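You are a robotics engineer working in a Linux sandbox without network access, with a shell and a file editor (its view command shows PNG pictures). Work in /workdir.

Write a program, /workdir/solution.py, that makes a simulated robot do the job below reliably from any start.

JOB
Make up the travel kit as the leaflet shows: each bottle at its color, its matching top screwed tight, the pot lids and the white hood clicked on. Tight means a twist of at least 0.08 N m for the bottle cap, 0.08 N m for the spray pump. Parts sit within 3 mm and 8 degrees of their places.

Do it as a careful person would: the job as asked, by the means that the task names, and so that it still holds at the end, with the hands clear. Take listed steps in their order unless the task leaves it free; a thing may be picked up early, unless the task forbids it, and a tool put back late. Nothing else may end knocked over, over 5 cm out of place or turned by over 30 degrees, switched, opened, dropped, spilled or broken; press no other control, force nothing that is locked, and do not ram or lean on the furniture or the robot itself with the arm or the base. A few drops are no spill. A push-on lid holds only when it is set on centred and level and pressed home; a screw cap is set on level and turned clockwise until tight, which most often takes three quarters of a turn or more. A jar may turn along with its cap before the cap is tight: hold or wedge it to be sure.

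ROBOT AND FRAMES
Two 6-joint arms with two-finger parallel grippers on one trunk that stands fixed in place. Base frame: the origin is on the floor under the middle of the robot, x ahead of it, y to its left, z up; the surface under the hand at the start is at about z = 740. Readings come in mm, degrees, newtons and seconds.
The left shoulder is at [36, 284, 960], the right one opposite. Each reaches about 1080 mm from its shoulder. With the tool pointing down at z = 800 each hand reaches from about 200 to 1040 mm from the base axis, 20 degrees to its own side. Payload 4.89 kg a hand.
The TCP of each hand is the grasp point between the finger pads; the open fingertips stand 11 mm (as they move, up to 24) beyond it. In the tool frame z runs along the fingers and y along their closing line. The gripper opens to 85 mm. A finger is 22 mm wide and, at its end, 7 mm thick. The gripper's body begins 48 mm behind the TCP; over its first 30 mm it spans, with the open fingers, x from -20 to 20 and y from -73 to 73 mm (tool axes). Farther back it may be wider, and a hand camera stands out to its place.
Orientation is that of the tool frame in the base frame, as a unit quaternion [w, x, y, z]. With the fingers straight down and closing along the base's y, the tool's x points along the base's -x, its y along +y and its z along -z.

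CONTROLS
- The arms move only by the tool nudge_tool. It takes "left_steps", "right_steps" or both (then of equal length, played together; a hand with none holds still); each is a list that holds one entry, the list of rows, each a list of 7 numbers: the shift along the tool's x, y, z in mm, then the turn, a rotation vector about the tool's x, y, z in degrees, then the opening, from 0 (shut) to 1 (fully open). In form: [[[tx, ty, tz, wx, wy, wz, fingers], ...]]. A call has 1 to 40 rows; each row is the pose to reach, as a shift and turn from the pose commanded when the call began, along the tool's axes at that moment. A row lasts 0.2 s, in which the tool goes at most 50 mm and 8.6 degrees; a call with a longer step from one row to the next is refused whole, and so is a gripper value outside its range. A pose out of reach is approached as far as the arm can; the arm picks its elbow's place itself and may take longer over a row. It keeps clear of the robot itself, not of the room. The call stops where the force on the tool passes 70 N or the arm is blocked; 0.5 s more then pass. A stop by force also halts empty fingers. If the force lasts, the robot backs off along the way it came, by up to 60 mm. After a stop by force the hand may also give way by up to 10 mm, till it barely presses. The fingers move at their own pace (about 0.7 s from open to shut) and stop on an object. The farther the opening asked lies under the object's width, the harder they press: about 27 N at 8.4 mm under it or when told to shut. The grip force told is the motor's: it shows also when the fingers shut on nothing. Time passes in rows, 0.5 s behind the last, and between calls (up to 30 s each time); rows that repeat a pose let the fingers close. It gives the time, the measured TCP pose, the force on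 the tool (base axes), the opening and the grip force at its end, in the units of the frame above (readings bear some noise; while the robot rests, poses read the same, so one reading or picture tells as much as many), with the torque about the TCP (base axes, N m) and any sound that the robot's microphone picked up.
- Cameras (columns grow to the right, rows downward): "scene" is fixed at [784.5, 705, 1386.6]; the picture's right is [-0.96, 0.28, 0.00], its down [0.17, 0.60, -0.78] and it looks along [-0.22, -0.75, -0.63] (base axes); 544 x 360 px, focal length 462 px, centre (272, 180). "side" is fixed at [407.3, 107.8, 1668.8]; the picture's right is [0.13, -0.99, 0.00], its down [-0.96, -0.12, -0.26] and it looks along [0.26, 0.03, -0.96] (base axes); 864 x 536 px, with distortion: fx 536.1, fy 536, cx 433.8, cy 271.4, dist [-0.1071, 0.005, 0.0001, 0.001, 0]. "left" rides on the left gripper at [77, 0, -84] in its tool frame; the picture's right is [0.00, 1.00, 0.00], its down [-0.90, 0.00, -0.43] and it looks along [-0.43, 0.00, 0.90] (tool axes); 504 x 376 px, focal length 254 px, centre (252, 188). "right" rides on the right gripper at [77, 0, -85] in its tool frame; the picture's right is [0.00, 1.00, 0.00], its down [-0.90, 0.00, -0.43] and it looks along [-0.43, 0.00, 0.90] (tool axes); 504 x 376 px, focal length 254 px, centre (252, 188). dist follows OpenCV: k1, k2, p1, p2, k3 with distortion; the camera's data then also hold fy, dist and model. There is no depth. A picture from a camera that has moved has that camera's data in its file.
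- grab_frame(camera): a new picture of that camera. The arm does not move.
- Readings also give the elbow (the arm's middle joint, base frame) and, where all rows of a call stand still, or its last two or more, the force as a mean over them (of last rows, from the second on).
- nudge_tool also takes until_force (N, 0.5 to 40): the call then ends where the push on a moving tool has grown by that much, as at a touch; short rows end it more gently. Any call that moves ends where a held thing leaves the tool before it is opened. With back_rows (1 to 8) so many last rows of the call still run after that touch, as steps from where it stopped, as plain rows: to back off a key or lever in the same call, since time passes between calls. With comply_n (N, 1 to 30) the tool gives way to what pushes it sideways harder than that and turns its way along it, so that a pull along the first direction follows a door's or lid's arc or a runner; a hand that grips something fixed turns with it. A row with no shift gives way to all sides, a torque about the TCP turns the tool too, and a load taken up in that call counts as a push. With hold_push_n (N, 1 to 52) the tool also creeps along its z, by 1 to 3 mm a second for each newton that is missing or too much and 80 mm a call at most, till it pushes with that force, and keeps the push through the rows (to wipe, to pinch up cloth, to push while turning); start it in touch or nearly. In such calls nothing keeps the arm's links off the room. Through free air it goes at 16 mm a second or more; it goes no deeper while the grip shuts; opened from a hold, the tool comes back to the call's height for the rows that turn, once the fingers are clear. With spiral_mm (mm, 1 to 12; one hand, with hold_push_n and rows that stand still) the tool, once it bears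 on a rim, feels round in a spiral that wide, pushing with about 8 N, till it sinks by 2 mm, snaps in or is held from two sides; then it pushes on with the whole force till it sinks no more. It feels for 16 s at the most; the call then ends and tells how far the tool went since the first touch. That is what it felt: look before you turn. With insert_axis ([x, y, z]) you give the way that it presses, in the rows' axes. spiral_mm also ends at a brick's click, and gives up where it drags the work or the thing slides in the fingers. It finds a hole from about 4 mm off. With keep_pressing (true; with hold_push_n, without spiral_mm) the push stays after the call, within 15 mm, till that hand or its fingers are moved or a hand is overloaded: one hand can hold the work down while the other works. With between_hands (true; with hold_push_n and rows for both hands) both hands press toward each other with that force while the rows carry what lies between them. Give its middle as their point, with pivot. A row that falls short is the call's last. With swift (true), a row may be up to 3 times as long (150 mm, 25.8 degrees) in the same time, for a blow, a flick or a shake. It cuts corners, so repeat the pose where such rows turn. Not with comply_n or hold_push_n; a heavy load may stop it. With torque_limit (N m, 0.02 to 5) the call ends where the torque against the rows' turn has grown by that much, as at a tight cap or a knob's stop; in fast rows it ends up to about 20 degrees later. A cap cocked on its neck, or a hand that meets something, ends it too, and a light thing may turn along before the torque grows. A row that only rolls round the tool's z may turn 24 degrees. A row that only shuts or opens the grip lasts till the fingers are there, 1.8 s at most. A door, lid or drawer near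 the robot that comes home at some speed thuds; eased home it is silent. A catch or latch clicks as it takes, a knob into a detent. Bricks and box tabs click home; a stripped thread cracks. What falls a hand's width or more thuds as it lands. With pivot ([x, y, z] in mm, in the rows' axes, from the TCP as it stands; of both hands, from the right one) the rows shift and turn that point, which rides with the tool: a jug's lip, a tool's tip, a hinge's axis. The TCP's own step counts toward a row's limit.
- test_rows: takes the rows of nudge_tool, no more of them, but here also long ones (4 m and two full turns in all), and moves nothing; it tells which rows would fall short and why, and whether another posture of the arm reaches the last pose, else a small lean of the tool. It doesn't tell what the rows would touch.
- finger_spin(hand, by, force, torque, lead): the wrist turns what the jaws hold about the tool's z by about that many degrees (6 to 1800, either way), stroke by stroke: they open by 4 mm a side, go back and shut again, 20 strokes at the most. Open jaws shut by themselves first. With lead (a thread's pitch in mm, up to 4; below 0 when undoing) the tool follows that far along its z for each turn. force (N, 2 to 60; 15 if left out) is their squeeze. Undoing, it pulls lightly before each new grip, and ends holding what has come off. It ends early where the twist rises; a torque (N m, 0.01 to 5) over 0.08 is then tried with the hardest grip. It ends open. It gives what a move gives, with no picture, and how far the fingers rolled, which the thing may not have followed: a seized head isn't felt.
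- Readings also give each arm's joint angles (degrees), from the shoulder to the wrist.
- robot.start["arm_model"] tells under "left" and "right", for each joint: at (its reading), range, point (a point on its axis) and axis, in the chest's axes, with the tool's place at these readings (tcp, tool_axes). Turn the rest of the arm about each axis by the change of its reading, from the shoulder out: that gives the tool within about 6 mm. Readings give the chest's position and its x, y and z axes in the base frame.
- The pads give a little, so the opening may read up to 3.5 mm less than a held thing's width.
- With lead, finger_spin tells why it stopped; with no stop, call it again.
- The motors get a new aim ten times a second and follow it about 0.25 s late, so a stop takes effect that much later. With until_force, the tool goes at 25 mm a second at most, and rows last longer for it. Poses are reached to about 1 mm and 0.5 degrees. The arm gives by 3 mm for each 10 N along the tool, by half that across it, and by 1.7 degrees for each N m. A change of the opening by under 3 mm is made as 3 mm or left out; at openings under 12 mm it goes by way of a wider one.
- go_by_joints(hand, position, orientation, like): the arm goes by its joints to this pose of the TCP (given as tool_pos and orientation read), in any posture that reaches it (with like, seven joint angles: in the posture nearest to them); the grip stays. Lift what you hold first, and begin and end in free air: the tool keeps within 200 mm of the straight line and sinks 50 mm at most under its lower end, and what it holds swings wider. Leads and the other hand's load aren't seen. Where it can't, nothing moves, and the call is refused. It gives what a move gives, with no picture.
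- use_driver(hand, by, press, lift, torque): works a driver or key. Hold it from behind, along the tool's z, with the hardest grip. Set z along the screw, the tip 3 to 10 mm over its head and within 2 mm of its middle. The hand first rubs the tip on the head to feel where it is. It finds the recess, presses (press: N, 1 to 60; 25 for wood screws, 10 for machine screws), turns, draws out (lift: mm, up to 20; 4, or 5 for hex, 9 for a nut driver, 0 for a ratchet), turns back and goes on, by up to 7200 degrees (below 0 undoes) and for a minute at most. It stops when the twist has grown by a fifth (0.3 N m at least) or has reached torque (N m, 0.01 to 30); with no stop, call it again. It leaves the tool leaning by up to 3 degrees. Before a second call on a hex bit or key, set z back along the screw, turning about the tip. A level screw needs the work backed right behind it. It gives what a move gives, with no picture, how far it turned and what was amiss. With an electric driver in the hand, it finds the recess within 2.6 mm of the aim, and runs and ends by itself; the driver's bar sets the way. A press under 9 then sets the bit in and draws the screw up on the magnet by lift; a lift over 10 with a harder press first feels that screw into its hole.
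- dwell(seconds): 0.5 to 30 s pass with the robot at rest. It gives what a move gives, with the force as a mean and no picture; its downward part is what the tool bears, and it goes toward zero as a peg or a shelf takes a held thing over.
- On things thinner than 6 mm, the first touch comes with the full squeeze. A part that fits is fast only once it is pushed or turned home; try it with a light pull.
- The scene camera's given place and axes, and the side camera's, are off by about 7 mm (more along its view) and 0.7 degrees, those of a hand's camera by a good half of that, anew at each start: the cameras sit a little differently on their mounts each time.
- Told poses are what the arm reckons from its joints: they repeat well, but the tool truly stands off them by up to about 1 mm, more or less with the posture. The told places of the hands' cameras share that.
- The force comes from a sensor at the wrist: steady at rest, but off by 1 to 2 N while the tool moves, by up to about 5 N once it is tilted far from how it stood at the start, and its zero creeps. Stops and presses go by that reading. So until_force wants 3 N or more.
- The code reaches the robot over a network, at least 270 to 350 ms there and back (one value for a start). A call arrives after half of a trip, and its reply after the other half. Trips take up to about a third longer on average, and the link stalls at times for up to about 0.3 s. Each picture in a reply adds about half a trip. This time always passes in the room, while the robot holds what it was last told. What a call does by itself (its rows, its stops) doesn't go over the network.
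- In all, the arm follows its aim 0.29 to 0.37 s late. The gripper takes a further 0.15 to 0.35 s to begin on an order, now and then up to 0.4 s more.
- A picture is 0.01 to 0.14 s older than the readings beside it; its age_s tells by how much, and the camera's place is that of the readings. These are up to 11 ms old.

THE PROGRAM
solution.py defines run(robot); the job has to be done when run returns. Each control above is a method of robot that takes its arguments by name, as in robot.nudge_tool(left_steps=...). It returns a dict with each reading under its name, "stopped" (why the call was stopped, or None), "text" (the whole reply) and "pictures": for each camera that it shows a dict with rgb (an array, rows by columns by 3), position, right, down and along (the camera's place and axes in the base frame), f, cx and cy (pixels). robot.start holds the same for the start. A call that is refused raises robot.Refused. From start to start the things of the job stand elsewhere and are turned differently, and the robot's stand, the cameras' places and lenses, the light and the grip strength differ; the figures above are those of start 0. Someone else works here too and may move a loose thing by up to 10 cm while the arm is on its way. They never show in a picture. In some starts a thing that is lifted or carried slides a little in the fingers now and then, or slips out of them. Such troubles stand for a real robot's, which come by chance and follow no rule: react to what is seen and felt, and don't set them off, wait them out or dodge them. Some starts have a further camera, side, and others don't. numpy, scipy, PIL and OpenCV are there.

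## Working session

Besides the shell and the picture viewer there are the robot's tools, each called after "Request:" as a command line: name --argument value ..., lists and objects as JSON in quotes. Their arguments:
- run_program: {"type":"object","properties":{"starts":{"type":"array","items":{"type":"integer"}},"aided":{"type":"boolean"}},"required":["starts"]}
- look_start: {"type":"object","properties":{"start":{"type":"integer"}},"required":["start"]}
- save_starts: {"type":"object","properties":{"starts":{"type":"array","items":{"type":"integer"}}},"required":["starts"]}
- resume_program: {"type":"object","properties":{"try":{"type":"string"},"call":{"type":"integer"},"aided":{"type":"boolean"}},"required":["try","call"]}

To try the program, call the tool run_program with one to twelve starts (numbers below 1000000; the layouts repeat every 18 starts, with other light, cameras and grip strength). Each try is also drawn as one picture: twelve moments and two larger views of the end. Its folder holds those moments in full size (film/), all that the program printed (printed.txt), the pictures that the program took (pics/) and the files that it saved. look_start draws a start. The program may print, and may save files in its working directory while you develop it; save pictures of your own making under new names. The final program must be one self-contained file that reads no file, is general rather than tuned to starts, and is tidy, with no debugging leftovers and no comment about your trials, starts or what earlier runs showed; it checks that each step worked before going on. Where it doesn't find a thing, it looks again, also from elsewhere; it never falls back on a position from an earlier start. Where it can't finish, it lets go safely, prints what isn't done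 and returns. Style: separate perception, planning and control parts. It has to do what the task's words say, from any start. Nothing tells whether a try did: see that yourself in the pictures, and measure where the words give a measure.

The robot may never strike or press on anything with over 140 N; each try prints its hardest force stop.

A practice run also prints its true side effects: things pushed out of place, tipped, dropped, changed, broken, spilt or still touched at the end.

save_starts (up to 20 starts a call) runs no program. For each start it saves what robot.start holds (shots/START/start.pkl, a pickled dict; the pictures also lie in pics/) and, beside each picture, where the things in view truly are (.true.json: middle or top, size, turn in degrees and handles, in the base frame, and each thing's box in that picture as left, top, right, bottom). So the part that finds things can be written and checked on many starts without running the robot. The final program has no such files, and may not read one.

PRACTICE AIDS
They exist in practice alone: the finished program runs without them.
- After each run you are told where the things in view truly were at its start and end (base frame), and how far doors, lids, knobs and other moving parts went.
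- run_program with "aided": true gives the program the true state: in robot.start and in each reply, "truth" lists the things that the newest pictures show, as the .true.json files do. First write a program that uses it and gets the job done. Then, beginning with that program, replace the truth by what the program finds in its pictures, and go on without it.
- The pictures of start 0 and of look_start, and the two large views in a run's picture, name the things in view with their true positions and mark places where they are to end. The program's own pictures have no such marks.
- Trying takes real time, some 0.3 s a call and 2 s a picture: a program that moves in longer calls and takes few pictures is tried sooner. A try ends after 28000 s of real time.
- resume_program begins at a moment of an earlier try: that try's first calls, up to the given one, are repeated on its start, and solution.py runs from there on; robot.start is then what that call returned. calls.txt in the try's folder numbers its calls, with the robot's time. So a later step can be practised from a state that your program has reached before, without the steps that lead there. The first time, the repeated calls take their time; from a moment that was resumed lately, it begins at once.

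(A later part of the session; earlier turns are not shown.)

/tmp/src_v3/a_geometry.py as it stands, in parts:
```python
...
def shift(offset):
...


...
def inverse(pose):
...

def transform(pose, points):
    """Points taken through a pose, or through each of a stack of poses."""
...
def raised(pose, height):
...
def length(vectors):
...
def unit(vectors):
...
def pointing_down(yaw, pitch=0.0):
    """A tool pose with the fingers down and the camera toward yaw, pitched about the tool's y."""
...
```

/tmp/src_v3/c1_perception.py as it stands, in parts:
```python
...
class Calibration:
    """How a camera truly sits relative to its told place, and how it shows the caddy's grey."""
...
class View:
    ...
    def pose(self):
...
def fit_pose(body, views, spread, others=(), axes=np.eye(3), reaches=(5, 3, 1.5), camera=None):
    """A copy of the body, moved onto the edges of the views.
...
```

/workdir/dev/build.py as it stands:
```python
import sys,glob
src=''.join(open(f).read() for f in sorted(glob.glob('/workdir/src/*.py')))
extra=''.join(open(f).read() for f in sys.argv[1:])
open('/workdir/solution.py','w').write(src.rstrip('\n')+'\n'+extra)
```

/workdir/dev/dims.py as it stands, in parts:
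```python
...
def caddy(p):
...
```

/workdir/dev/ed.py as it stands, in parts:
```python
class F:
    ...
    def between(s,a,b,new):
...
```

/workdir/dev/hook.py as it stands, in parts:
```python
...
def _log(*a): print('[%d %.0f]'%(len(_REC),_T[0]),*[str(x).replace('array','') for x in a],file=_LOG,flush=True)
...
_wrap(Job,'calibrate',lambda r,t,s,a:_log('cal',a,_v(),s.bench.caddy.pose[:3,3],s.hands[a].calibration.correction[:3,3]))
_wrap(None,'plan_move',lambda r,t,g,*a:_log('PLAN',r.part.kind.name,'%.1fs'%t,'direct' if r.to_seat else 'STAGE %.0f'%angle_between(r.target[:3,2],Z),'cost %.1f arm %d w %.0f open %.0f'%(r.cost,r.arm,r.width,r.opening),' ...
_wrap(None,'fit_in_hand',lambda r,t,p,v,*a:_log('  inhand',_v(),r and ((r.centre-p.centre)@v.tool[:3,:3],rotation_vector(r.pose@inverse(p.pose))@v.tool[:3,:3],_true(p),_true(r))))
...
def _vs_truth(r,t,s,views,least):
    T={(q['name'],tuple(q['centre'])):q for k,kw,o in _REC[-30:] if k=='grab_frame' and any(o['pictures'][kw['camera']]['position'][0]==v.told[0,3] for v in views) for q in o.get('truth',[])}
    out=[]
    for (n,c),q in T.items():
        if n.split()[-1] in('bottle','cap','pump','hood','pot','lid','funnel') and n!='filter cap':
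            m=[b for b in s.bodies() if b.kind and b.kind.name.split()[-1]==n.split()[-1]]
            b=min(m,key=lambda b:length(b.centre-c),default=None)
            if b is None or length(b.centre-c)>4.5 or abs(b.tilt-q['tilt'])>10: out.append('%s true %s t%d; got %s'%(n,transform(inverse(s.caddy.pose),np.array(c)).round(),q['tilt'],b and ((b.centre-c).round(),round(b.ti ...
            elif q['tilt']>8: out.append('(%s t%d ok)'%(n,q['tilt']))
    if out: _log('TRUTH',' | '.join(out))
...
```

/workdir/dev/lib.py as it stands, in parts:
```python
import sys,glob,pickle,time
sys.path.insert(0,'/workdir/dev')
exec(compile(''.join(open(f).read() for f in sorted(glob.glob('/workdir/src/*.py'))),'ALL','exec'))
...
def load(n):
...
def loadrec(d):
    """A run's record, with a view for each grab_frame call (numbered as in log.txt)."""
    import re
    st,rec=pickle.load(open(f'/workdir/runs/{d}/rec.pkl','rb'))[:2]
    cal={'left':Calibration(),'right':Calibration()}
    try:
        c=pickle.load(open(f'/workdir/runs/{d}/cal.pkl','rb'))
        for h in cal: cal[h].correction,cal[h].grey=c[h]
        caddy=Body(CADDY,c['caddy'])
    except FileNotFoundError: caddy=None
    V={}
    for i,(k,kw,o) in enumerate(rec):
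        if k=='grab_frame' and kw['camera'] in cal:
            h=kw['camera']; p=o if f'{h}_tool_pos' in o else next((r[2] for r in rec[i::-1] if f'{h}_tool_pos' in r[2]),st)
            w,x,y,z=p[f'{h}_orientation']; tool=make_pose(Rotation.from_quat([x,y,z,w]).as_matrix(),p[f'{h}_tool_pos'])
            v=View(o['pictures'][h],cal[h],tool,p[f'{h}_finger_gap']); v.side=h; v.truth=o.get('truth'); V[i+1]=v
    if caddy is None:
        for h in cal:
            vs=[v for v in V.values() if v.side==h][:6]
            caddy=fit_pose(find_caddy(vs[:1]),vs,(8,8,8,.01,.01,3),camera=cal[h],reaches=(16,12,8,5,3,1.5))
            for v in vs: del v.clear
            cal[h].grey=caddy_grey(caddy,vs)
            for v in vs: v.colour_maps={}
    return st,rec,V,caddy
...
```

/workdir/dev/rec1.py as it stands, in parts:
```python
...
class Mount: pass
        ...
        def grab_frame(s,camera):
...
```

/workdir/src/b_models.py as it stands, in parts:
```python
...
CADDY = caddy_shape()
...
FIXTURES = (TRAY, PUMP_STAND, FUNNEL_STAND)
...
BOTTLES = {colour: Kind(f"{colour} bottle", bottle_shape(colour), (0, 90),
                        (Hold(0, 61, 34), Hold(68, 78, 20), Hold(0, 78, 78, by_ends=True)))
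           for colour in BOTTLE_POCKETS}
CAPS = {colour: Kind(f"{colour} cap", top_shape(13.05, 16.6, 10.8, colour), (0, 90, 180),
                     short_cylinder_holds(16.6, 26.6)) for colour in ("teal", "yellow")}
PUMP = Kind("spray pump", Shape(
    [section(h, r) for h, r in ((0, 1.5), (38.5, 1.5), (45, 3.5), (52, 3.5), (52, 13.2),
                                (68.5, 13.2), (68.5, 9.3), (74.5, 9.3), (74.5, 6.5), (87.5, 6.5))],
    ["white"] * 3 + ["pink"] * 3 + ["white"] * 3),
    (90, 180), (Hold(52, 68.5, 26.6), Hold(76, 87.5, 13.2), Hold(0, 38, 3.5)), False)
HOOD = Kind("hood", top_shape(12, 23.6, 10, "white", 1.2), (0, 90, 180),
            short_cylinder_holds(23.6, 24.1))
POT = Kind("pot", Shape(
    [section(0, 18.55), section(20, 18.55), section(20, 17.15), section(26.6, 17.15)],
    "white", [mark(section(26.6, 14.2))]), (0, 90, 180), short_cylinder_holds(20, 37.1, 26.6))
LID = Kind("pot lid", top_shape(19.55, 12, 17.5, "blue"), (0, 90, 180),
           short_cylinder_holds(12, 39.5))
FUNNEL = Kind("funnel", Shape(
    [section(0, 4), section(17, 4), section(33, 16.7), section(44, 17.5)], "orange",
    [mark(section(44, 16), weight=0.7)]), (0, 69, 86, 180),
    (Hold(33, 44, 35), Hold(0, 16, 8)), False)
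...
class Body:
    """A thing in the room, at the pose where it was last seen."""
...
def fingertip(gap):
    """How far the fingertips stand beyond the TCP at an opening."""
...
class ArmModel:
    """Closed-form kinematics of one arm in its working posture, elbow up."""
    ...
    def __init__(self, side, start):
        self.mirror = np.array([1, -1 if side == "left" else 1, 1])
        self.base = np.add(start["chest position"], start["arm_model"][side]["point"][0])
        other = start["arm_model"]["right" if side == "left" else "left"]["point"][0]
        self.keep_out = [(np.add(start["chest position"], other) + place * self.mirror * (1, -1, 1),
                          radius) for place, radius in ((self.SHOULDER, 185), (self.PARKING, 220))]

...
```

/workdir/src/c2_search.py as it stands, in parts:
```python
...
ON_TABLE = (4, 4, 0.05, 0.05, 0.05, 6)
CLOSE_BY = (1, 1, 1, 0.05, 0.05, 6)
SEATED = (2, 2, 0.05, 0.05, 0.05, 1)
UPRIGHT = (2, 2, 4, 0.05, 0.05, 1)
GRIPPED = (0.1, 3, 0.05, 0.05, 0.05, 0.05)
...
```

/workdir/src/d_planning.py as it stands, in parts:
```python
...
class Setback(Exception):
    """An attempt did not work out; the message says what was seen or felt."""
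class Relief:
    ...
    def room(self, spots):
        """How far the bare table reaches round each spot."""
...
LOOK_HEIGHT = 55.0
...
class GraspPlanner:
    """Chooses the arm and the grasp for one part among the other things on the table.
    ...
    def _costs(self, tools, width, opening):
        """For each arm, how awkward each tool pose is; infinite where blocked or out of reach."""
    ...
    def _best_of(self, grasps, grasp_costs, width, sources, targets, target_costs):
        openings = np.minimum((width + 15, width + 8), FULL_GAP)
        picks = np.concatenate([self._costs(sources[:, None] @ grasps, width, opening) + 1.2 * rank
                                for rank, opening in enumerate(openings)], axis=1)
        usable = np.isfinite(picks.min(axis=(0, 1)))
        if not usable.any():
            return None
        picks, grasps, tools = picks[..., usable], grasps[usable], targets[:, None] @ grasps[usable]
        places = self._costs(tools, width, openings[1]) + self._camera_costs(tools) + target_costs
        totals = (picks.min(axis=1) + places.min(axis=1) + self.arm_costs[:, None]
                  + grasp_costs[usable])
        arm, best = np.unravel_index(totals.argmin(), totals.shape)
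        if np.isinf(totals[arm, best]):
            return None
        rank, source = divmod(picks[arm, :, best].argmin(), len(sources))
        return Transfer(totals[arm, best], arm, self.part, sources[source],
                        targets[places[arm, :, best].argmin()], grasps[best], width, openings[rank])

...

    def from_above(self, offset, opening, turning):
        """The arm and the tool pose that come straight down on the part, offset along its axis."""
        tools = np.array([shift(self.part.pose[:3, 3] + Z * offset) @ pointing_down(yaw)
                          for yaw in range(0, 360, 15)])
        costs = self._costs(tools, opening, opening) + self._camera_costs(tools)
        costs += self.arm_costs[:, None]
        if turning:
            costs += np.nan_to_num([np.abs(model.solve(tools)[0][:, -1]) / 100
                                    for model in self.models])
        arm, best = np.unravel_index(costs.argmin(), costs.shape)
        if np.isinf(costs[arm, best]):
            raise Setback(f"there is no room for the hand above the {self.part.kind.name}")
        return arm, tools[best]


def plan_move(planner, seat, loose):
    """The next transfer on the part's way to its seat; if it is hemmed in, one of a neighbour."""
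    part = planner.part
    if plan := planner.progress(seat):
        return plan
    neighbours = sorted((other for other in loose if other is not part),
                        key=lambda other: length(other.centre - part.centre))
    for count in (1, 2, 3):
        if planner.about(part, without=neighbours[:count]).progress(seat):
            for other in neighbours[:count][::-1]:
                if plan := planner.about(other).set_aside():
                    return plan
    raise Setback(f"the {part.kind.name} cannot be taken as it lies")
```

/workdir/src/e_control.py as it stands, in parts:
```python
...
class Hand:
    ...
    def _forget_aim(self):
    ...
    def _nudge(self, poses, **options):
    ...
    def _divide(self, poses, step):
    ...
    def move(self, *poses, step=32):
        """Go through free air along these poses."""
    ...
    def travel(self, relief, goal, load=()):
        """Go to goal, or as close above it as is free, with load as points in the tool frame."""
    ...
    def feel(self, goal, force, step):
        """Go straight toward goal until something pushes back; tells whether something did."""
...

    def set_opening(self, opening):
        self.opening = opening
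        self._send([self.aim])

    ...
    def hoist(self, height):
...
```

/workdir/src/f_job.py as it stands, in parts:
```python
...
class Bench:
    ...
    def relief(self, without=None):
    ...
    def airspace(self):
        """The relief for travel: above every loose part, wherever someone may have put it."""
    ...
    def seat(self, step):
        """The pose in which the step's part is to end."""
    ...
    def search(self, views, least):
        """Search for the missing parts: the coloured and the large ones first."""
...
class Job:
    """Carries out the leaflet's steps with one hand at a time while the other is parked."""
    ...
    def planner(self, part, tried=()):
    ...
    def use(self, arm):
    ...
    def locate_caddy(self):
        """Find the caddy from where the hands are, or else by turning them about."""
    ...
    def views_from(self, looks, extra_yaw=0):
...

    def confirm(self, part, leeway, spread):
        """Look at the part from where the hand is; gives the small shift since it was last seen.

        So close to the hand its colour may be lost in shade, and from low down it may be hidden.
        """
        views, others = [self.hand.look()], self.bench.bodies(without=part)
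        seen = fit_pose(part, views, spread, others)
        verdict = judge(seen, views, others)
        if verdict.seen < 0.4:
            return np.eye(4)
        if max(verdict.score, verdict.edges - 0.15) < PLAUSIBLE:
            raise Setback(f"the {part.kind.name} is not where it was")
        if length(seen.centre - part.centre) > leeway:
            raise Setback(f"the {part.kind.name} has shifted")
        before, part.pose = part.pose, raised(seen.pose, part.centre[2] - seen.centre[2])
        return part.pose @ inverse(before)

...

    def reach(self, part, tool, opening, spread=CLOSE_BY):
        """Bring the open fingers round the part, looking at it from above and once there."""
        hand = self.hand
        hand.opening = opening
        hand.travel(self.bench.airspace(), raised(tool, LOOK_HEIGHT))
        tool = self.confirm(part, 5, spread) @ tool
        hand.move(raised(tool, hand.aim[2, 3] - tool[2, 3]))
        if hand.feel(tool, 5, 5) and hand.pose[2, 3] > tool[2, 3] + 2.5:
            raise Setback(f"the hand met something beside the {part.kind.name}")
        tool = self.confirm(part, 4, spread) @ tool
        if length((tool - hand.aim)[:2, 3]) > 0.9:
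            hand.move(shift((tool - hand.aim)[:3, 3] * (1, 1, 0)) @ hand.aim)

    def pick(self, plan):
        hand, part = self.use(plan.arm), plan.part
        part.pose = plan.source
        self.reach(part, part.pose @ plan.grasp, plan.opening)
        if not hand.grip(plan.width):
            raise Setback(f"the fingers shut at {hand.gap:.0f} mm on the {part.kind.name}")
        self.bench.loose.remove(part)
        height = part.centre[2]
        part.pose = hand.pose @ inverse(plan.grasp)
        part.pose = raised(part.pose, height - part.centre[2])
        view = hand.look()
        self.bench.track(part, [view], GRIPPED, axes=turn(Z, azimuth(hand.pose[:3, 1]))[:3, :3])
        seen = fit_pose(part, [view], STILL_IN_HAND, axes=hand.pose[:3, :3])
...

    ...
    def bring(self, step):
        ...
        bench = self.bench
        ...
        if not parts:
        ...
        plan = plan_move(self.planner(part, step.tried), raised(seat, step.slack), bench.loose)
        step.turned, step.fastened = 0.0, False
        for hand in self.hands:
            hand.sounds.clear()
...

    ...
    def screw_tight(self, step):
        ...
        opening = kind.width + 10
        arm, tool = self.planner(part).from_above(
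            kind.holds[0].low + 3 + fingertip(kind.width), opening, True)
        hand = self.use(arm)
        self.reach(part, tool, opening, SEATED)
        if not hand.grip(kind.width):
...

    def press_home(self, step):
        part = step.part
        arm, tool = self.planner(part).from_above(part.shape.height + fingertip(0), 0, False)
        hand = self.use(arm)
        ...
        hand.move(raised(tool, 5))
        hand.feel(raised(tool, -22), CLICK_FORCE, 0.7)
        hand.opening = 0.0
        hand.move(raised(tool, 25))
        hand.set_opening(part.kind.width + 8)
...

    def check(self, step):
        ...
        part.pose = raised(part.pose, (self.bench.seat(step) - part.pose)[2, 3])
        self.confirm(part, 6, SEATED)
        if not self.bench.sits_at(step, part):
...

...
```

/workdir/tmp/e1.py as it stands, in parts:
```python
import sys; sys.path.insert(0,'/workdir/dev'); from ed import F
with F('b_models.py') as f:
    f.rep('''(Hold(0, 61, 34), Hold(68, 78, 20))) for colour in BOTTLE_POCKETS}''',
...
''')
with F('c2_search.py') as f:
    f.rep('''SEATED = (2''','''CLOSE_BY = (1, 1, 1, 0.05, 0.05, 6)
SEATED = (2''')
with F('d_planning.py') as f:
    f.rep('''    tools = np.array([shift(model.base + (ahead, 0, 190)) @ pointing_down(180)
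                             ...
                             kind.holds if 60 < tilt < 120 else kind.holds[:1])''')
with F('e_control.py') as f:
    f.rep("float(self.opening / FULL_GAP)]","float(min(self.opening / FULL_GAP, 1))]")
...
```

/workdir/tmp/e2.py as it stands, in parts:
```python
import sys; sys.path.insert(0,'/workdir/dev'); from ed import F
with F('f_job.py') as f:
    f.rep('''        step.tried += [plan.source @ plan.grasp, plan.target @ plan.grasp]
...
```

View /workdir/tmp/m.png

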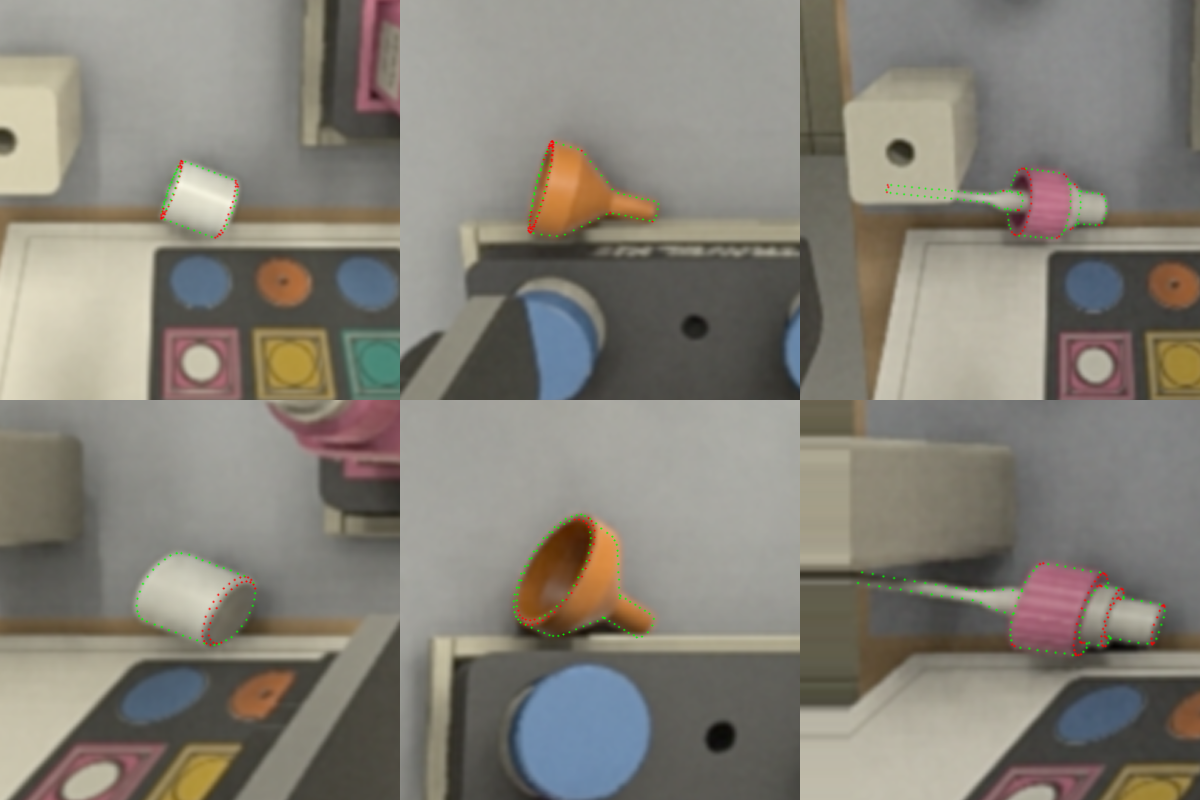

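```bash
cd /workdir; awk -F'[][ ]' '$2>=255 && $2<=322' runs/020_start57/log.txt | cut -c1-190; awk -F'[][ ]' '$2>=470 && $2<=482' runs/020_start57/log.txt | cut -c1-190
```

```text
[256 557]   inhand e0.80 c0.99 s0.5 (([-0.9,  0.1, -0. ]), ([-0.,  0.,  0.]), 'err [-0.  -1.  -1.3] tilt 0', 'err [ 0.3 -1.9 -1.3] tilt 0')
[256 557]   carried err [ 0.1 -1.3 -1.8] tilt 0
[256 557]   caddy e0.72 c0.98 s0.7 d [-1.4 -1.1  0. ] yaw -135.24
[256 557]   track teal bottle True e0.68 c0.93 s0.8 d [ 0.6 -1.5  0. ] err [ 1.1 -1.  -1.2] tilt 0
[259 564]   feel 4 True above goal [-0.1 -0.2 12.2] F [ 0.1 -0.1  0.8]
[263 571]   track teal cap confirm e0.62 c0.98 s1.0 d [1.3 0.9 0. ] err [ 2.4 -0.1 -2.7] tilt 0
[265 576]   feel 5 False above goal [-0.1  0.2 -0.2] F [ 0.   0.  -0.2]
[266 576]   track teal cap confirm e0.52 c0.95 s1.0 d [1.2 0.5 0. ] err [ 3.6  0.3 -2.7] tilt 0
[268 580]   grip True 26.6 26.6
[269 582]   feel 4 True above goal [0.3 0.2 2.4] F [-0.4  0.1  0.8]
[270 643]     finger_spin ['fingers rolled: 716.0', 'strokes: 7', 'stopped: the twist at the wrist rose to the torque asked for']
[273 647]   track teal cap confirm e0.63 c0.99 s1.0 d [-1.4  0.2  0. ] err [ 1.2 -0.5 -1.4] tilt 0
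[273 647] PLAN yellow cap 0.1s direct cost 1.8 arm 1 w 27 open 42 lean/yaw [(0, 42), (0, 120)] tip [0.  0.  2.5]
[275 653]   track yellow cap confirm e0.90 c0.97 s1.0 d [-0.  0.  0.] err [ 0.  -0.9 -0.8] tilt 0
[277 658]   feel 5 False above goal [ 0.3 -0.3 -0.2] F [ 0.3  0.2 -0.2]
[278 658]   track yellow cap confirm e0.87 c0.98 s1.0 d [ 0.3 -0.2  0. ] err [ 0.3 -1.1 -0.8] tilt 0
[279 661]   grip True 25.9 27.0
[280 661]   track yellow cap True e0.75 c0.99 s0.5 d [-1. -1.  0.] err [-1.7 -1.3 -1.8] tilt 0
[281 665] DROP yellow cap row 2 at [113.  40.  60.]
[281 665] SETBACK dropped on purpose
[296 692] survey 1s 6 3 spray pump [197.  52.  48.] t0 0.75; funnel [-292.  -98.   22.] t0 0.69; pot lid [  45. -119.    6.] t0 0.77; pot lid [ 146. -100.    6.] t0 0.75; pot [ -63. -181.   
[296 692] TRUTH square lotion bottle true [-1. 24. 46.] t0; got (([-0., -5., -1.]), 0)
[296 692] inspect yellow bottle [-0.   0.2  0.9] 0.68 s3.2; pink bottle [-0.3  0.2  0.7] 0.65 s2.8; teal cap [ 0.3 -0.5  0.5] 0.56 s3.7
[296 692] PLAN yellow cap 0.1s direct cost 2.8 arm 1 w 27 open 42 lean/yaw [(0, -135), (0, 150)] tip [0.  0.  6.5]
[298 700]   track yellow cap confirm e0.89 c0.96 s1.0 d [0.8 1.1 0. ] err [ 1.1  0.5 -0.9] tilt 0
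[300 705]   feel 5 False above goal [ 0.2 -0.1 -0.4] F [ 0.3  0.  -0.4]
[301 705]   track yellow cap confirm e0.81 c0.98 s1.0 d [-0.2 -0.2  0. ] err [ 1.   0.3 -0.9] tilt 0
[302 707]   grip True 26.3 26.6
[303 707]   track yellow cap True e0.69 c0.98 s0.5 d [0.9 0.7 0. ] err [ 1.3  1.1 -1.8] tilt 0
[305 712]   inhand e0.84 c0.99 s0.5 (([-0.6,  0. , -0. ]), ([-0. ,  0.1,  0. ]), 'err [ 1.1 -1.4 -0.4] tilt 0', 'err [ 1.7 -1.6 -0.4] tilt 0')
[305 712]   carried err [ 1.5 -1.5 -1. ] tilt 0
[305 712]   caddy e0.73 c0.97 s0.7 d [0.6 1.8 0. ] yaw -135.37
[305 712]   track yellow bottle True e0.63 c0.94 s0.8 d [1.3 1.7 0. ] err [ 1.6 -1.1 -1.2] tilt 0
[308 718]   feel 4 True above goal [ 0.3  0.  12. ] F [0.  0.2 0.8]
[312 724]   track yellow cap confirm e0.53 c0.98 s1.0 d [0.6 1.3 0. ] err [ 2.2  0.2 -2.7] tilt 0
[314 729]   feel 5 False above goal [-0.1 -0.2 -0.2] F [-0.1  0.1  0. ]
[315 729]   track yellow cap confirm e0.61 c0.98 s1.0 d [0.7 0.4 0. ] err [ 2.9  0.6 -2.7] tilt 0
[316 731]   grip True 26.6 27.6
[317 733]   feel 4 True above goal [-0.1 -0.1  2.4] F [0.1 0.3 0.7]
[318 794]     finger_spin ['fingers rolled: 716.0', 'strokes: 7', 'stopped: the twist at the wrist rose to the torque asked for']
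[321 797]   track yellow cap confirm e0.63 c0.99 s1.0 d [-1.6 -0.7  0. ] err [ 1.3 -0.2 -1.4] tilt 0
[321 797] PLAN spray pump 0.3s direct cost 3.3 arm 1 w 27 open 42 lean/yaw [(0, -136), (0, 140)] tip [ 0.   0.  56.5]
[475 1109] survey 1s 6 3 funnel [-291. -100.   22.] t0 0.73; pot lid [  46. -119.    7.] t0 0.79; pot lid [ 147. -100.    7.] t0 0.77; hood [159. -12.  12.] t0 0.69; spray pump [168.  82.  2
[475 1109] TRUTH (spray pump t111 ok)
[475 1109] inspect pink bottle [-0.5 -0.7  0.6] 0.66 s2.9; teal cap [-0.4 -1.2  0.3] 0.60 s3.8; yellow cap [ 0.4 -1.6  0.4] 0.65 s3.9; pot [0.7 0.4 0.7] 0.81 s3.9
[475 1109] PLAN pot 0.1s direct cost 3.8 arm 1 w 37 open 52 lean/yaw [(0, -102), (0, 161)] tip [ 0.   0.  12.5]
[477 1118]   track pot confirm e0.69 c0.83 s0.8 d [ 0.1 -0.4  0. ] err [ 0.6 -0.1 -0.8] tilt 0
[479 1124]   feel 5 False above goal [ 0.1  0.5 -0.1] F [ 0.3 -0.2  0.1]
[480 1124] SETBACK the pot is not where it was
[480 1124]   track pot confirm e0.04 c0.00 s0.8 d [0. 0. 0.] err [ 11.6 -67.1  -0.8] tilt 0
```

```bash
cd /workdir; cat > tmp/p4.py <<'EOF'
import glob,re,collections,numpy as np
H=collections.defaultdict(list); E=collections.defaultdict(list)
for f in glob.glob('runs/01[578]*/log.txt')+glob.glob('runs/020*/log.txt'):
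    L=open(f).read().split('\n'); cur=None
    for i,l in enumerate(L):
        m=re.search(r'PLAN (.*?) [\d.]+s (\w+)',l)
        if m: cur=m[1].split()[-1] if m[2]=='direct' else None; first=True
        m=re.search(r'feel 4 \w+ above goal \[(.*?)\]',l)
        if m and cur and first:
            first=False; H[cur].append(float(m[1].split()[2])-6)
            if any('seek' in x for x in L[i+1:i+4]): E[cur].append(round(H[cur][-1],1))
for k in H: print(k,len(H[k]),np.percentile(H[k],[0,10,25,50,75,90,100]).round(1),'seeks',sorted(E[k]) if k!='bottle' else len(E[k]))
print(sorted(float(x) for f in glob.glob('runs/01[578]*/log.txt')+glob.glob('runs/020*/log.txt') for x in re.findall(r'fingers rolled: ([\d.]+)',open(f).read()))[::4])
EOF
python3 tmp/p4.py
```

```text
bottle 66 [-4.1  0.  17.7 18.  18.3 19.6 21. ] seeks 52
cap 42 [ 4.1  5.8  6.   6.3  9.   9.6 10. ] seeks [8.3, 8.5, 8.5, 8.7, 8.9, 9.0, 9.0, 9.0, 9.1, 9.1, 9.5, 9.5, 9.6, 9.9, 9.9, 9.9, 10.0]
pump 19 [ 5.8  6.1  7.3  9.6 10.4 11.9 64.6] seeks [7.2, 7.4, 7.7, 8.5, 9.0, 9.6, 9.7, 9.9, 10.3, 10.4, 10.4, 10.8, 11.7, 12.8, 64.6]
hood 19 [-0.6  0.2  0.5  2.7  6.6  9.5 11.3] seeks [9.1, 9.5, 9.5, 9.6, 11.3]
pot 41 [-0.4  0.   0.1  0.6  8.7  9.6 10.3] seeks [8.4, 8.7, 8.8, 8.9, 8.9, 9.0, 9.0, 9.6, 9.7, 9.9, 10.0, 10.3]
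lid 39 [0.8 1.2 1.2 1.5 1.8 3.7 7.4] seeks [3.5, 4.7, 4.9, 5.6, 7.4]
funnel 19 [-0.3  0.   0.   0.7  7.5 15.3 16.3] seeks [13.6, 14.2, 15.1, 16.0, 16.3]
[675.0, 711.0, 715.0, 716.0, 717.0, 719.0, 721.0, 724.0, 726.0, 730.0, 731.0, 732.0, 733.0, 734.0, 736.0, 743.0]
```

```bash
cd /workdir; cat > tmp/e3.py <<'EOF'
import sys; sys.path.insert(0,'/workdir/dev'); from ed import F
with F('b_models.py') as f:
    f.rep("((self.SHOULDER, 185), (self.PARKING, 220))","((self.SHOULDER, 170), (self.PARKING, 195))")
with F('c2_search.py') as f:
    f.rep('''CLOSE_BY = (1, 1, 1, 0.05, 0.05, 6)
SEATED = (2, 2, 0.05, 0.05, 0.05, 1)
''','''CLOSE_BY = (1, 1, 1.5, 0.05, 0.05, 6)
''')
with F('d_planning.py') as f:
    f.between('''    def from_above(''','''        costs = self._costs(tools, opening''','''    def from_above(self, point, opening, turning=False):
        """The arm and the tool pose that come straight down with the fingertips at a point."""
        tools = np.array([shift(point + Z * fingertip(opening)) @ pointing_down(yaw)
                          for yaw in range(0, 360, 15)])
''')
    f.rep('''        return arm, tools[best]

''','''        return arm, tools[best]

    def roll(self):
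        """How shut fingers roll the lying part toward more room: arm, tool pose and stroke."""
        hold = self.part.kind.holds[0]
        top = transform(self.part.pose, Z * (hold.low + hold.high) / 2) + Z * hold.width / 2
        ways = np.outer((1, -1), unit(np.cross(Z, self.part.pose[:3, 2])))
        way = ways[self.relief.room(top + 28 * ways).argmax()]
        return *self.from_above(top - 4 * way, 0), 24 * way

''')
    f.rep('''if it is hemmed in, one of a neighbour."""''','''if it is hemmed in, one of a neighbour.

    Gives None where neither can be taken.
    """''')
    f.rep('''    raise Setback(f"the {part.kind.name} cannot be taken as it lies")''','''    return None''')
with F('e_control.py') as f:
    f.rep('''    def set_opening(''','''    def drag(self, stroke, force):
        """Bear down on what is under the fingertips, and draw them over it."""
        rows = self._divide([shift(stroke) @ self.aim], 3)
        self._nudge([self.aim] * 4 + rows, hold_push_n=force)
        self._forget_aim()

    def set_opening(''')
with F('f_job.py') as f:
    f.rep("def confirm(self, part, leeway, spread):","def confirm(self, part, leeway):")
    f.rep("seen = fit_pose(part, views, spread, others)\n        verdict","seen = fit_pose(part, views, CLOSE_BY, others)\n        verdict")
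    f.rep("def reach(self, part, tool, opening, spread=CLOSE_BY):","def reach(self, part, tool, opening):")
    f.rep("self.confirm(part, 5, spread)","self.confirm(part, 5)")
    f.rep("self.confirm(part, 4, spread)","self.confirm(part, 4)")
    f.rep("self.reach(part, tool, opening, SEATED)","self.reach(part, tool, opening)")
    f.rep("self.confirm(part, 6, SEATED)","self.confirm(part, 6)")
    f.rep('''    def pick(self, plan):''','''    def poise(self, part, tool):
        """Look at the part from above, and hold the shut fingers just over it; gives tool anew."""
        hand = self.hand
        hand.opening = part.kind.width + 8
        hand.travel(self.bench.airspace(), raised(tool, 25))
        tool = self.confirm(part, 4) @ tool
        hand.set_opening(0.0)
        hand.move(raised(tool, hand.aim[2, 3] - tool[2, 3]), raised(tool, 5))
        return tool

    def roll_free(self, part):
        """Roll a lying part out of a place where the fingers have no room beside it."""
        if not 45 < part.tilt < 135:
            raise Setback(f"the {part.kind.name} cannot be taken as it stands")
        arm, tool, stroke = self.planner(part).roll()
        hand = self.use(arm)
        tool = self.poise(part, tool)
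        hand.feel(raised(tool, -4), 3, 1)
        hand.drag(stroke, 3)
        hand.hoist(LOOK_HEIGHT)
        self.bench.surveyed = False

    def pick(self, plan):''')
    f.rep('''        step.turned, step.fastened = 0.0, False
''','''        if not plan:
            self.roll_free(part)
            return
        step.turned, step.fastened = 0.0, False
''')
    f.rep('''        arm, tool = self.planner(part).from_above(
            kind.holds[0].low + 3 + fingertip(kind.width), opening, True)
''','''        collar = transform(part.pose, Z * (kind.holds[0].low + 3))
        arm, tool = self.planner(part).from_above(
            collar + Z * (fingertip(kind.width) - fingertip(opening)), opening, turning=True)
''')
    f.between('''        arm, tool = self.planner(part).from_above(part.shape.height''','''        hand.feel(raised(tool, -22)''','''        arm, tool = self.planner(part).from_above(transform(part.pose, Z * part.shape.height), 0)
        hand = self.use(arm)
        tool = self.poise(part, tool)
''')
    f.rep('''        hand.opening = 0.0
        hand.move(raised(tool, 25))''','''        hand.move(raised(tool, 25))''')
EOF
python3 tmp/e3.py; python3 - <<'EOF'
import sys; sys.path.insert(0,'/workdir/dev'); from ed import F
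with F('d_planning.py') as f:
    f.rep('''    def from_above(self, point, opening, turning=False):
        """The arm and the tool pose that come straight down with the fingertips at a point."""
        tools = np.array([shift(point + Z * fingertip(opening)) @ pointing_down(yaw)
                          for yaw in range(0, 360, 15)])
        costs = self._costs(tools, opening, opening)''','''    def from_above(self, point, width=0, opening=0, turning=False):
        """The arm and the upright tool pose whose fingertips, shut to width, are at a point."""
        tools = np.array([shift(point + Z * fingertip(width)) @ pointing_down(yaw)
                          for yaw in range(0, 360, 15)])
        costs = self._costs(tools, opening, opening)''')
    f.rep("self.from_above(top - 4 * way, 0)","self.from_above(top - 4 * way)")
with F('f_job.py') as f:
    f.rep('''from_above(
            collar + Z * (fingertip(kind.width) - fingertip(opening)), opening, turning=True)''','''from_above(collar, kind.width, opening, turning=True)''')
    f.rep("Z * part.shape.height), 0)","Z * part.shape.height))")
s=open('/workdir/dev/hook.py').read()
s=s.replace("lambda r,t,g,*a:_log('PLAN',r.part","lambda r,t,g,*a:_log('PLAN ROLL STAGE',g.part.kind.name) if not r else _log('PLAN',r.part")
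open('/workdir/dev/hook.py','w').write(s)
s=open('/workdir/dev/sim.py').read()
s=s.replace("        tipz=","        if not plan: log.append('FAIL'); return False\n        tipz=")
open('/workdir/dev/sim.py','w').write(s)
EOF
cat > tmp/p5.py <<'EOF'
exec(open('/workdir/dev/lib.py').read())
KN={k.name:k for k in [*BOTTLES.values(),*CAPS.values(),PUMP,HOOD,POT,LID,FUNNEL]}
for st,F_,fx,ps,kn in pickle.load(open('tmp/stuck.pkl','rb')):
    B=[Body(CADDY,F_)]+[Body(FIXTURES[i],p) for i,p in fx]+[Body(KN[n].shape,p,KN[n]) for n,p in ps]
    part=[b for b in B if b.kind is KN[kn]][0]
    g=GraspPlanner([ArmModel(s,st) for s in('left','right')],[0,0],F_,B,part)
    try: a,t,s=g.roll(); print(kn,a,(inverse(F_)@t)[:3,[0,3]].T,F_[:3,:3].T@s)
    except Setback as e: print(e)
EOF
python3 tmp/p5.py; grep -n "412\b\|^41[0-4]\|^67[0-2]" runs/020_start52/calls.txt | head -5
```

```text
hood 0 [[ -0.    -1.     0.  ]
 [134.    91.44  48.28]] [ -8.51 -22.44   0.  ]
funnel 0 [[ -0.    -1.     0.  ]
 [ 52.6  -78.36  59.33]] [ -8.19 -22.56   0.  ]
spray pump 1 [[  0.26  -0.97   0.  ]
 [155.92  89.69  54.66]] [ -6.17 -23.19   0.  ]
200:200 412.2 s nudge_tool
410:410 1050.8 s grab_frame
411:411 1054.1 s nudge_tool
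412:412 1054.4 s grab_frame
413:413 1071.0 s nudge_tool
```

```bash
cd /workdir; cat > dev/resume.py <<'EOF'

# ---- development only: on resuming, count what truly sits in its place as done
_gb=Job.get_bearings
def _gb2(s):
    b=s.bench; s.locate_caddy()
    def seed():
        T=[t for k,kw,o in _REC for t in o.get('truth',[])]
        for st in b.steps:
            st.part=None; st.done=False
            if st.base and not st.base.part: continue
            p=Body(st.kind.shape,b.seat(st),st.kind)
            if any(length(p.centre-t['centre'])<TOL and t['name'].split()[-1]==st.kind.name.split()[-1] for t in T): st.part,st.done,st.fastened=p,True,True
    TOL=25; seed(); s.locate_caddy=lambda:None
    r=_gb(s); TOL=4; seed(); _log('SEEDED',[st.kind.name for st in b.steps if st.done]); return r
Job.get_bearings=_gb2
ATTEMPTS=6
EOF
python3 dev/build.py dev/hook.py dev/resume.py
```

```text
(no output)
```

Request:
resume_program --try "020_start52" --call 671 --aided true

```text
start 52: the program crashed; ended at 1640 s after 37 calls; force stops 0; side effects: none; picture: runs/021_start52/film.png
truly, at the start (base frame, mm): square shampoo bottle middle [775.0, 66.0, 779.0], turned -137.0 degrees; square lotion bottle middle [622.0, 96.0, 779.0], turned 26.0 degrees; square spray bottle middle [694.0, 14.0, 779.0], turned -127.0 degrees; little pot middle [686.0, 217.0, 753.0], turned 77.0 degrees; little pot middle [580.0, 144.0, 753.0], turned 12.0 degrees; little funnel middle [534.0, 47.0, 762.0], turned 165.0 degrees; bottle cap middle [394.0, -117.0, 748.0], turned -39.0 degrees; bottle cap middle [496.0, 107.0, 748.0], turned 74.0 degrees; spray pump middle [460.0, -159.0, 753.0], turned -68.0 degrees; pump hood middle [525.0, -183.0,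 752.0], turned 106.0 degrees; pot lid middle [370.0, 15.0, 746.0], turned 52.0 degrees; pot lid middle [409.0, -39.0, 746.0], turned 93.0 degrees; filter cap middle [877.0, 272.0, 884.0], turned -70.0 degrees; travel kit leaflet middle [717.0, -181.0, 873.0], turned -135.0 degrees; blow-dryer body middle [925.0, 289.0, 813.0], turned -70.0 degrees; kit caddy middle [578.0, -42.0, 754.0], turned -135.0 degrees
truly, at the end (base frame, mm): square shampoo bottle middle [634.0, -20.0, 785.0], turned -45.0 degrees; square lotion bottle middle [596.0, -59.0, 785.0], turned 133.0 degrees; square spray bottle middle [558.0, -97.0, 785.0], turned -47.0 degrees; little pot middle [519.0, -57.0, 771.0], turned 31.0 degrees; little pot middle [595.0, 20.0, 771.0], turned -126.0 degrees; little funnel middle [497.0, -13.0, 752.0], turned 134.0 degrees; bottle cap middle [634.0, -20.0, 821.0], turned 148.0 degrees; bottle cap middle [596.0, -59.0, 821.0], turned 49.0 degrees; spray pump middle [558.0, -97.0, 804.0], turned -101.0 degrees; pump hood middle [546.0, -197.0, 752.0], turned -66.0 degrees; pot lid middle [519.0, -57.0, 784.0], turned 24.0 degrees; pot lid middle [595.0, 20.0, 784.0], turned -99.0 degrees; travel kit leaflet middle [717.0, -181.0, 873.0], turned -135.0 degrees; kit caddy middle [578.0, -41.0, 754.0], turned -135.0 degrees; scrap tray middle [806.0, 158.0, 753.0], turned -135.0 degrees; filter cap middle [877.0, 272.0, 884.0], turned -70.0 degrees
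cpu 10
Traceback (most recent call last):
  File "solution.py", line 2111, in run
    try: _run(_Proxy(robot))
         ~~~~^^^^^^^^^^^^^^^
  File "solution.py", line 2028, in run
    job.run()
    ~~~~~~~^^
  File "solution.py", line 2011, in run
    if not self.get_bearings():
           ~~~~~~~~~~~~~~~~~^^
  File "solution.py", line 2118, in _gb2
    b=s.bench; s.locate_caddy()
               ~~~~~~~~~~~~~~^^
  File "solution.py", line 1729, in locate_caddy
    raise Setback("the caddy was not found")
<run_path>.Setback: the caddy was not found
```

Request:
resume_program --try "020_start57" --call 650 --aided true

```text
start 57: the program crashed; ended at 1535 s after 37 calls; force stops 0; side effects: none; picture: runs/022_start57/film.png
truly, at the start (base frame, mm): square shampoo bottle middle [831.0, 3.0, 779.0], turned -140.0 degrees; square lotion bottle middle [670.0, 67.0, 779.0], turned -152.0 degrees; square spray bottle middle [751.0, -31.0, 779.0], turned -143.0 degrees; little pot middle [598.0, 2.0, 753.0], turned -132.0 degrees; little pot middle [565.0, 59.0, 753.0], turned 168.0 degrees; little funnel middle [786.0, 162.0, 762.0], turned 66.0 degrees; bottle cap middle [506.0, -5.0, 748.0], turned 90.0 degrees; bottle cap middle [590.0, -228.0, 748.0], turned -33.0 degrees; spray pump middle [544.0, -288.0, 788.0], turned -135.0 degrees; pump hood middle [526.0, -216.0, 752.0], turned -142.0 degrees; pot lid middle [532.0, -61.0, 746.0], turned 45.0 degrees; pot lid middle [474.0, -145.0, 746.0], turned 111.0 degrees; travel kit leaflet middle [788.0, -252.0, 873.0], turned -135.0 degrees; kit caddy middle [648.0, -112.0, 754.0], turned -135.0 degrees
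truly, at the end (base frame, mm): square shampoo bottle middle [704.0, -91.0, 785.0], turned -135.0 degrees; square lotion bottle middle [665.0, -130.0, 785.0], turned 136.0 degrees; square spray bottle middle [627.0, -168.0, 785.0], turned -45.0 degrees; little pot middle [664.0, -53.0, 771.0], turned 41.0 degrees; little pot middle [587.0, -129.0, 771.0], turned 45.0 degrees; little funnel middle [626.0, -90.0, 775.0], turned 37.0 degrees; bottle cap middle [704.0, -91.0, 821.0], turned 129.0 degrees; bottle cap middle [665.0, -130.0, 821.0], turned -107.0 degrees; spray pump middle [586.0, -289.0, 762.0], turned 93.0 degrees; pump hood middle [526.0, -216.0, 752.0], turned -142.0 degrees; pot lid middle [664.0, -54.0, 785.0], turned 91.0 degrees; pot lid middle [587.0, -129.0, 784.0], turned 44.0 degrees; kit caddy middle [648.0, -113.0, 754.0], turned -135.0 degrees; travel kit leaflet middle [788.0, -252.0, 873.0], turned -135.0 degrees; scrap tray middle [877.0, 88.0, 753.0], turned -135.0 degrees; filter cap middle [948.0, 201.0, 884.0], turned -70.0 degrees
cpu 9
Traceback (most recent call last):
  File "solution.py", line 2111, in run
    try: _run(_Proxy(robot))
         ~~~~^^^^^^^^^^^^^^^
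  File "solution.py", line 2028, in run
    job.run()
    ~~~~~~~^^
  File "solution.py", line 2011, in run
    if not self.get_bearings():
           ~~~~~~~~~~~~~~~~~^^
  File "solution.py", line 2118, in _gb2
    b=s.bench; s.locate_caddy()
               ~~~~~~~~~~~~~~^^
  File "solution.py", line 1729, in locate_caddy
    raise Setback("the caddy was not found")
<run_path>.Setback: the caddy was not found
```

```bash
cd /workdir; cat > dev/mkresume.py <<'EOF'
"""dev/mkresume.py RUN...: writes dev/resume.py with these runs' calibrations."""
import sys,pickle,numpy as np
C=[]
for d in sys.argv[1:]:
    c=pickle.load(open(f'/workdir/runs/{d}/cal.pkl','rb')); st=pickle.load(open(f'/workdir/runs/{d}/rec.pkl','rb'))[0]
    C.append((st['pictures']['scene']['position'] if isinstance(st['pictures']['scene']['position'],list) else list(map(float,st['pictures']['scene']['position'])),c['caddy'].tolist(),{h:(c[h][0].tolist(),tuple(map(float,c[h][1]))) for h in('left','right')}))
open('/workdir/dev/resume.py','w').write('''
# ---- development only: on resuming, count what truly sits in its place as done
_CALS=%r
def _gb2(s):
    b=s.bench; o=s.robot.grab_frame(camera='scene')
    _,cad,cal=min(_CALS,key=lambda c:length(np.subtract(c[0],o['pictures']['scene']['position'])))
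    b.caddy=Body(CADDY,np.array(cad))
    for h in s.hands: h.calibration=Calibration(np.array(cal[h.side][0]),cal[h.side][1])
    s.hand=min(s.hands,key=lambda h:length(h.pose[:3,3]-b.caddy.centre))
    if s.hand.gap<84: s.hand.set_opening(s.hand.gap)
    s.hand.hoist(max(0,900-s.hand.pose[2,3])+1)
    s.views_from(s.FINAL_LOOKS[:2])
    T=[t for k,kw,o in _REC for t in o.get('truth',[])]
    for st in b.steps:
        if st.base and not st.base.part: continue
        p=Body(st.kind.shape,b.seat(st),st.kind)
        if any(length(p.centre-t['centre'])<4.5 and t['name'].split()[-1]==st.kind.name.split()[-1] for t in T): st.part,st.done,st.fastened=p,True,True
    _log('SEEDED',[st.kind.name for st in b.steps if st.done]); return True
Job.get_bearings=_gb2
ATTEMPTS=6
'''%C)
EOF
python3 dev/mkresume.py 020_start52 020_start57; python3 dev/build.py dev/hook.py dev/resume.py
```

```text
(no output)
```

Request:
resume_program --try "020_start52" --call 671 --aided true

```text
start 52: the program ran to its end; ended at 2001 s after 192 calls; force stops 0; side effects: none; picture: runs/023_start52/film.png
truly, at the start (base frame, mm): square shampoo bottle middle [775.0, 66.0, 779.0], turned -137.0 degrees; square lotion bottle middle [622.0, 96.0, 779.0], turned 26.0 degrees; square spray bottle middle [694.0, 14.0, 779.0], turned -127.0 degrees; little pot middle [686.0, 217.0, 753.0], turned 77.0 degrees; little pot middle [580.0, 144.0, 753.0], turned 12.0 degrees; little funnel middle [534.0, 47.0, 762.0], turned 165.0 degrees; bottle cap middle [394.0, -117.0, 748.0], turned -39.0 degrees; bottle cap middle [496.0, 107.0, 748.0], turned 74.0 degrees; spray pump middle [460.0, -159.0, 753.0], turned -68.0 degrees; pump hood middle [525.0, -183.0, 752.0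], turned 106.0 degrees; pot lid middle [370.0, 15.0, 746.0], turned 52.0 degrees; pot lid middle [409.0, -39.0, 746.0], turned 93.0 degrees; filter cap middle [877.0, 272.0, 884.0], turned -70.0 degrees; travel kit leaflet middle [717.0, -181.0, 873.0], turned -135.0 degrees; blow-dryer body middle [925.0, 289.0, 813.0], turned -70.0 degrees; kit caddy middle [578.0, -42.0, 754.0], turned -135.0 degrees
truly, at the end (base frame, mm): square shampoo bottle middle [635.0, -20.0, 785.0], turned -45.0 degrees; square lotion bottle middle [596.0, -59.0, 785.0], turned 133.0 degrees; square spray bottle middle [558.0, -97.0, 785.0], turned -46.0 degrees; little pot middle [519.0, -57.0, 771.0], turned 31.0 degrees; little pot middle [595.0, 20.0, 771.0], turned -126.0 degrees; little funnel middle [504.0, -3.0, 752.0], turned 147.0 degrees; bottle cap middle [635.0, -20.0, 821.0], turned 148.0 degrees; bottle cap middle [596.0, -59.0, 821.0], turned 49.0 degrees; spray pump middle [558.0, -97.0, 804.0], turned -100.0 degrees; pump hood middle [558.0, -97.0, 842.0], turned -24.0 degrees; pot lid middle [519.0, -57.0, 784.0], turned 24.0 degrees; pot lid middle [595.0, 20.0, 784.0], turned -99.0 degrees
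Not done: funnel
cpu 60
```

Request:
resume_program --try "020_start57" --call 650 --aided true

```text
start 57: the program ran to its end; ended at 1893 s after 147 calls; force stops 0; side effects: none; picture: runs/024_start57/film.png
truly, at the start (base frame, mm): square shampoo bottle middle [831.0, 3.0, 779.0], turned -140.0 degrees; square lotion bottle middle [670.0, 67.0, 779.0], turned -152.0 degrees; square spray bottle middle [751.0, -31.0, 779.0], turned -143.0 degrees; little pot middle [598.0, 2.0, 753.0], turned -132.0 degrees; little pot middle [565.0, 59.0, 753.0], turned 168.0 degrees; little funnel middle [786.0, 162.0, 762.0], turned 66.0 degrees; bottle cap middle [506.0, -5.0, 748.0], turned 90.0 degrees; bottle cap middle [590.0, -228.0, 748.0], turned -33.0 degrees; spray pump middle [544.0, -288.0, 788.0], turned -135.0 degrees; pump hood middle [526.0, -216.0, 752.0], turned -142.0 degrees; pot lid middle [532.0, -61.0, 746.0], turned 45.0 degrees; pot lid middle [474.0, -145.0, 746.0], turned 111.0 degrees; travel kit leaflet middle [788.0, -252.0, 873.0], turned -135.0 degrees; kit caddy middle [648.0, -112.0, 754.0], turned -135.0 degrees
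truly, at the end (base frame, mm): square shampoo bottle middle [705.0, -92.0, 785.0], turned -135.0 degrees; square lotion bottle middle [666.0, -130.0, 785.0], turned 135.0 degrees; square spray bottle middle [628.0, -168.0, 785.0], turned -47.0 degrees; little pot middle [665.0, -52.0, 771.0], turned 40.0 degrees; little pot middle [588.0, -128.0, 771.0], turned 44.0 degrees; little funnel middle [627.0, -90.0, 775.0], turned 37.0 degrees; bottle cap middle [705.0, -92.0, 821.0], turned 128.0 degrees; bottle cap middle [666.0, -130.0, 821.0], turned -108.0 degrees; spray pump middle [628.0, -168.0, 804.0], turned -14.0 degrees; pump hood middle [628.0, -168.0, 842.0], turned 100.0 degrees; pot lid middle [665.0, -53.0, 785.0], turned 91.0 degrees; pot lid middle [588.0, -128.0, 784.0], turned 44.0 degrees
The travel kit is made up.
cpu 41
```

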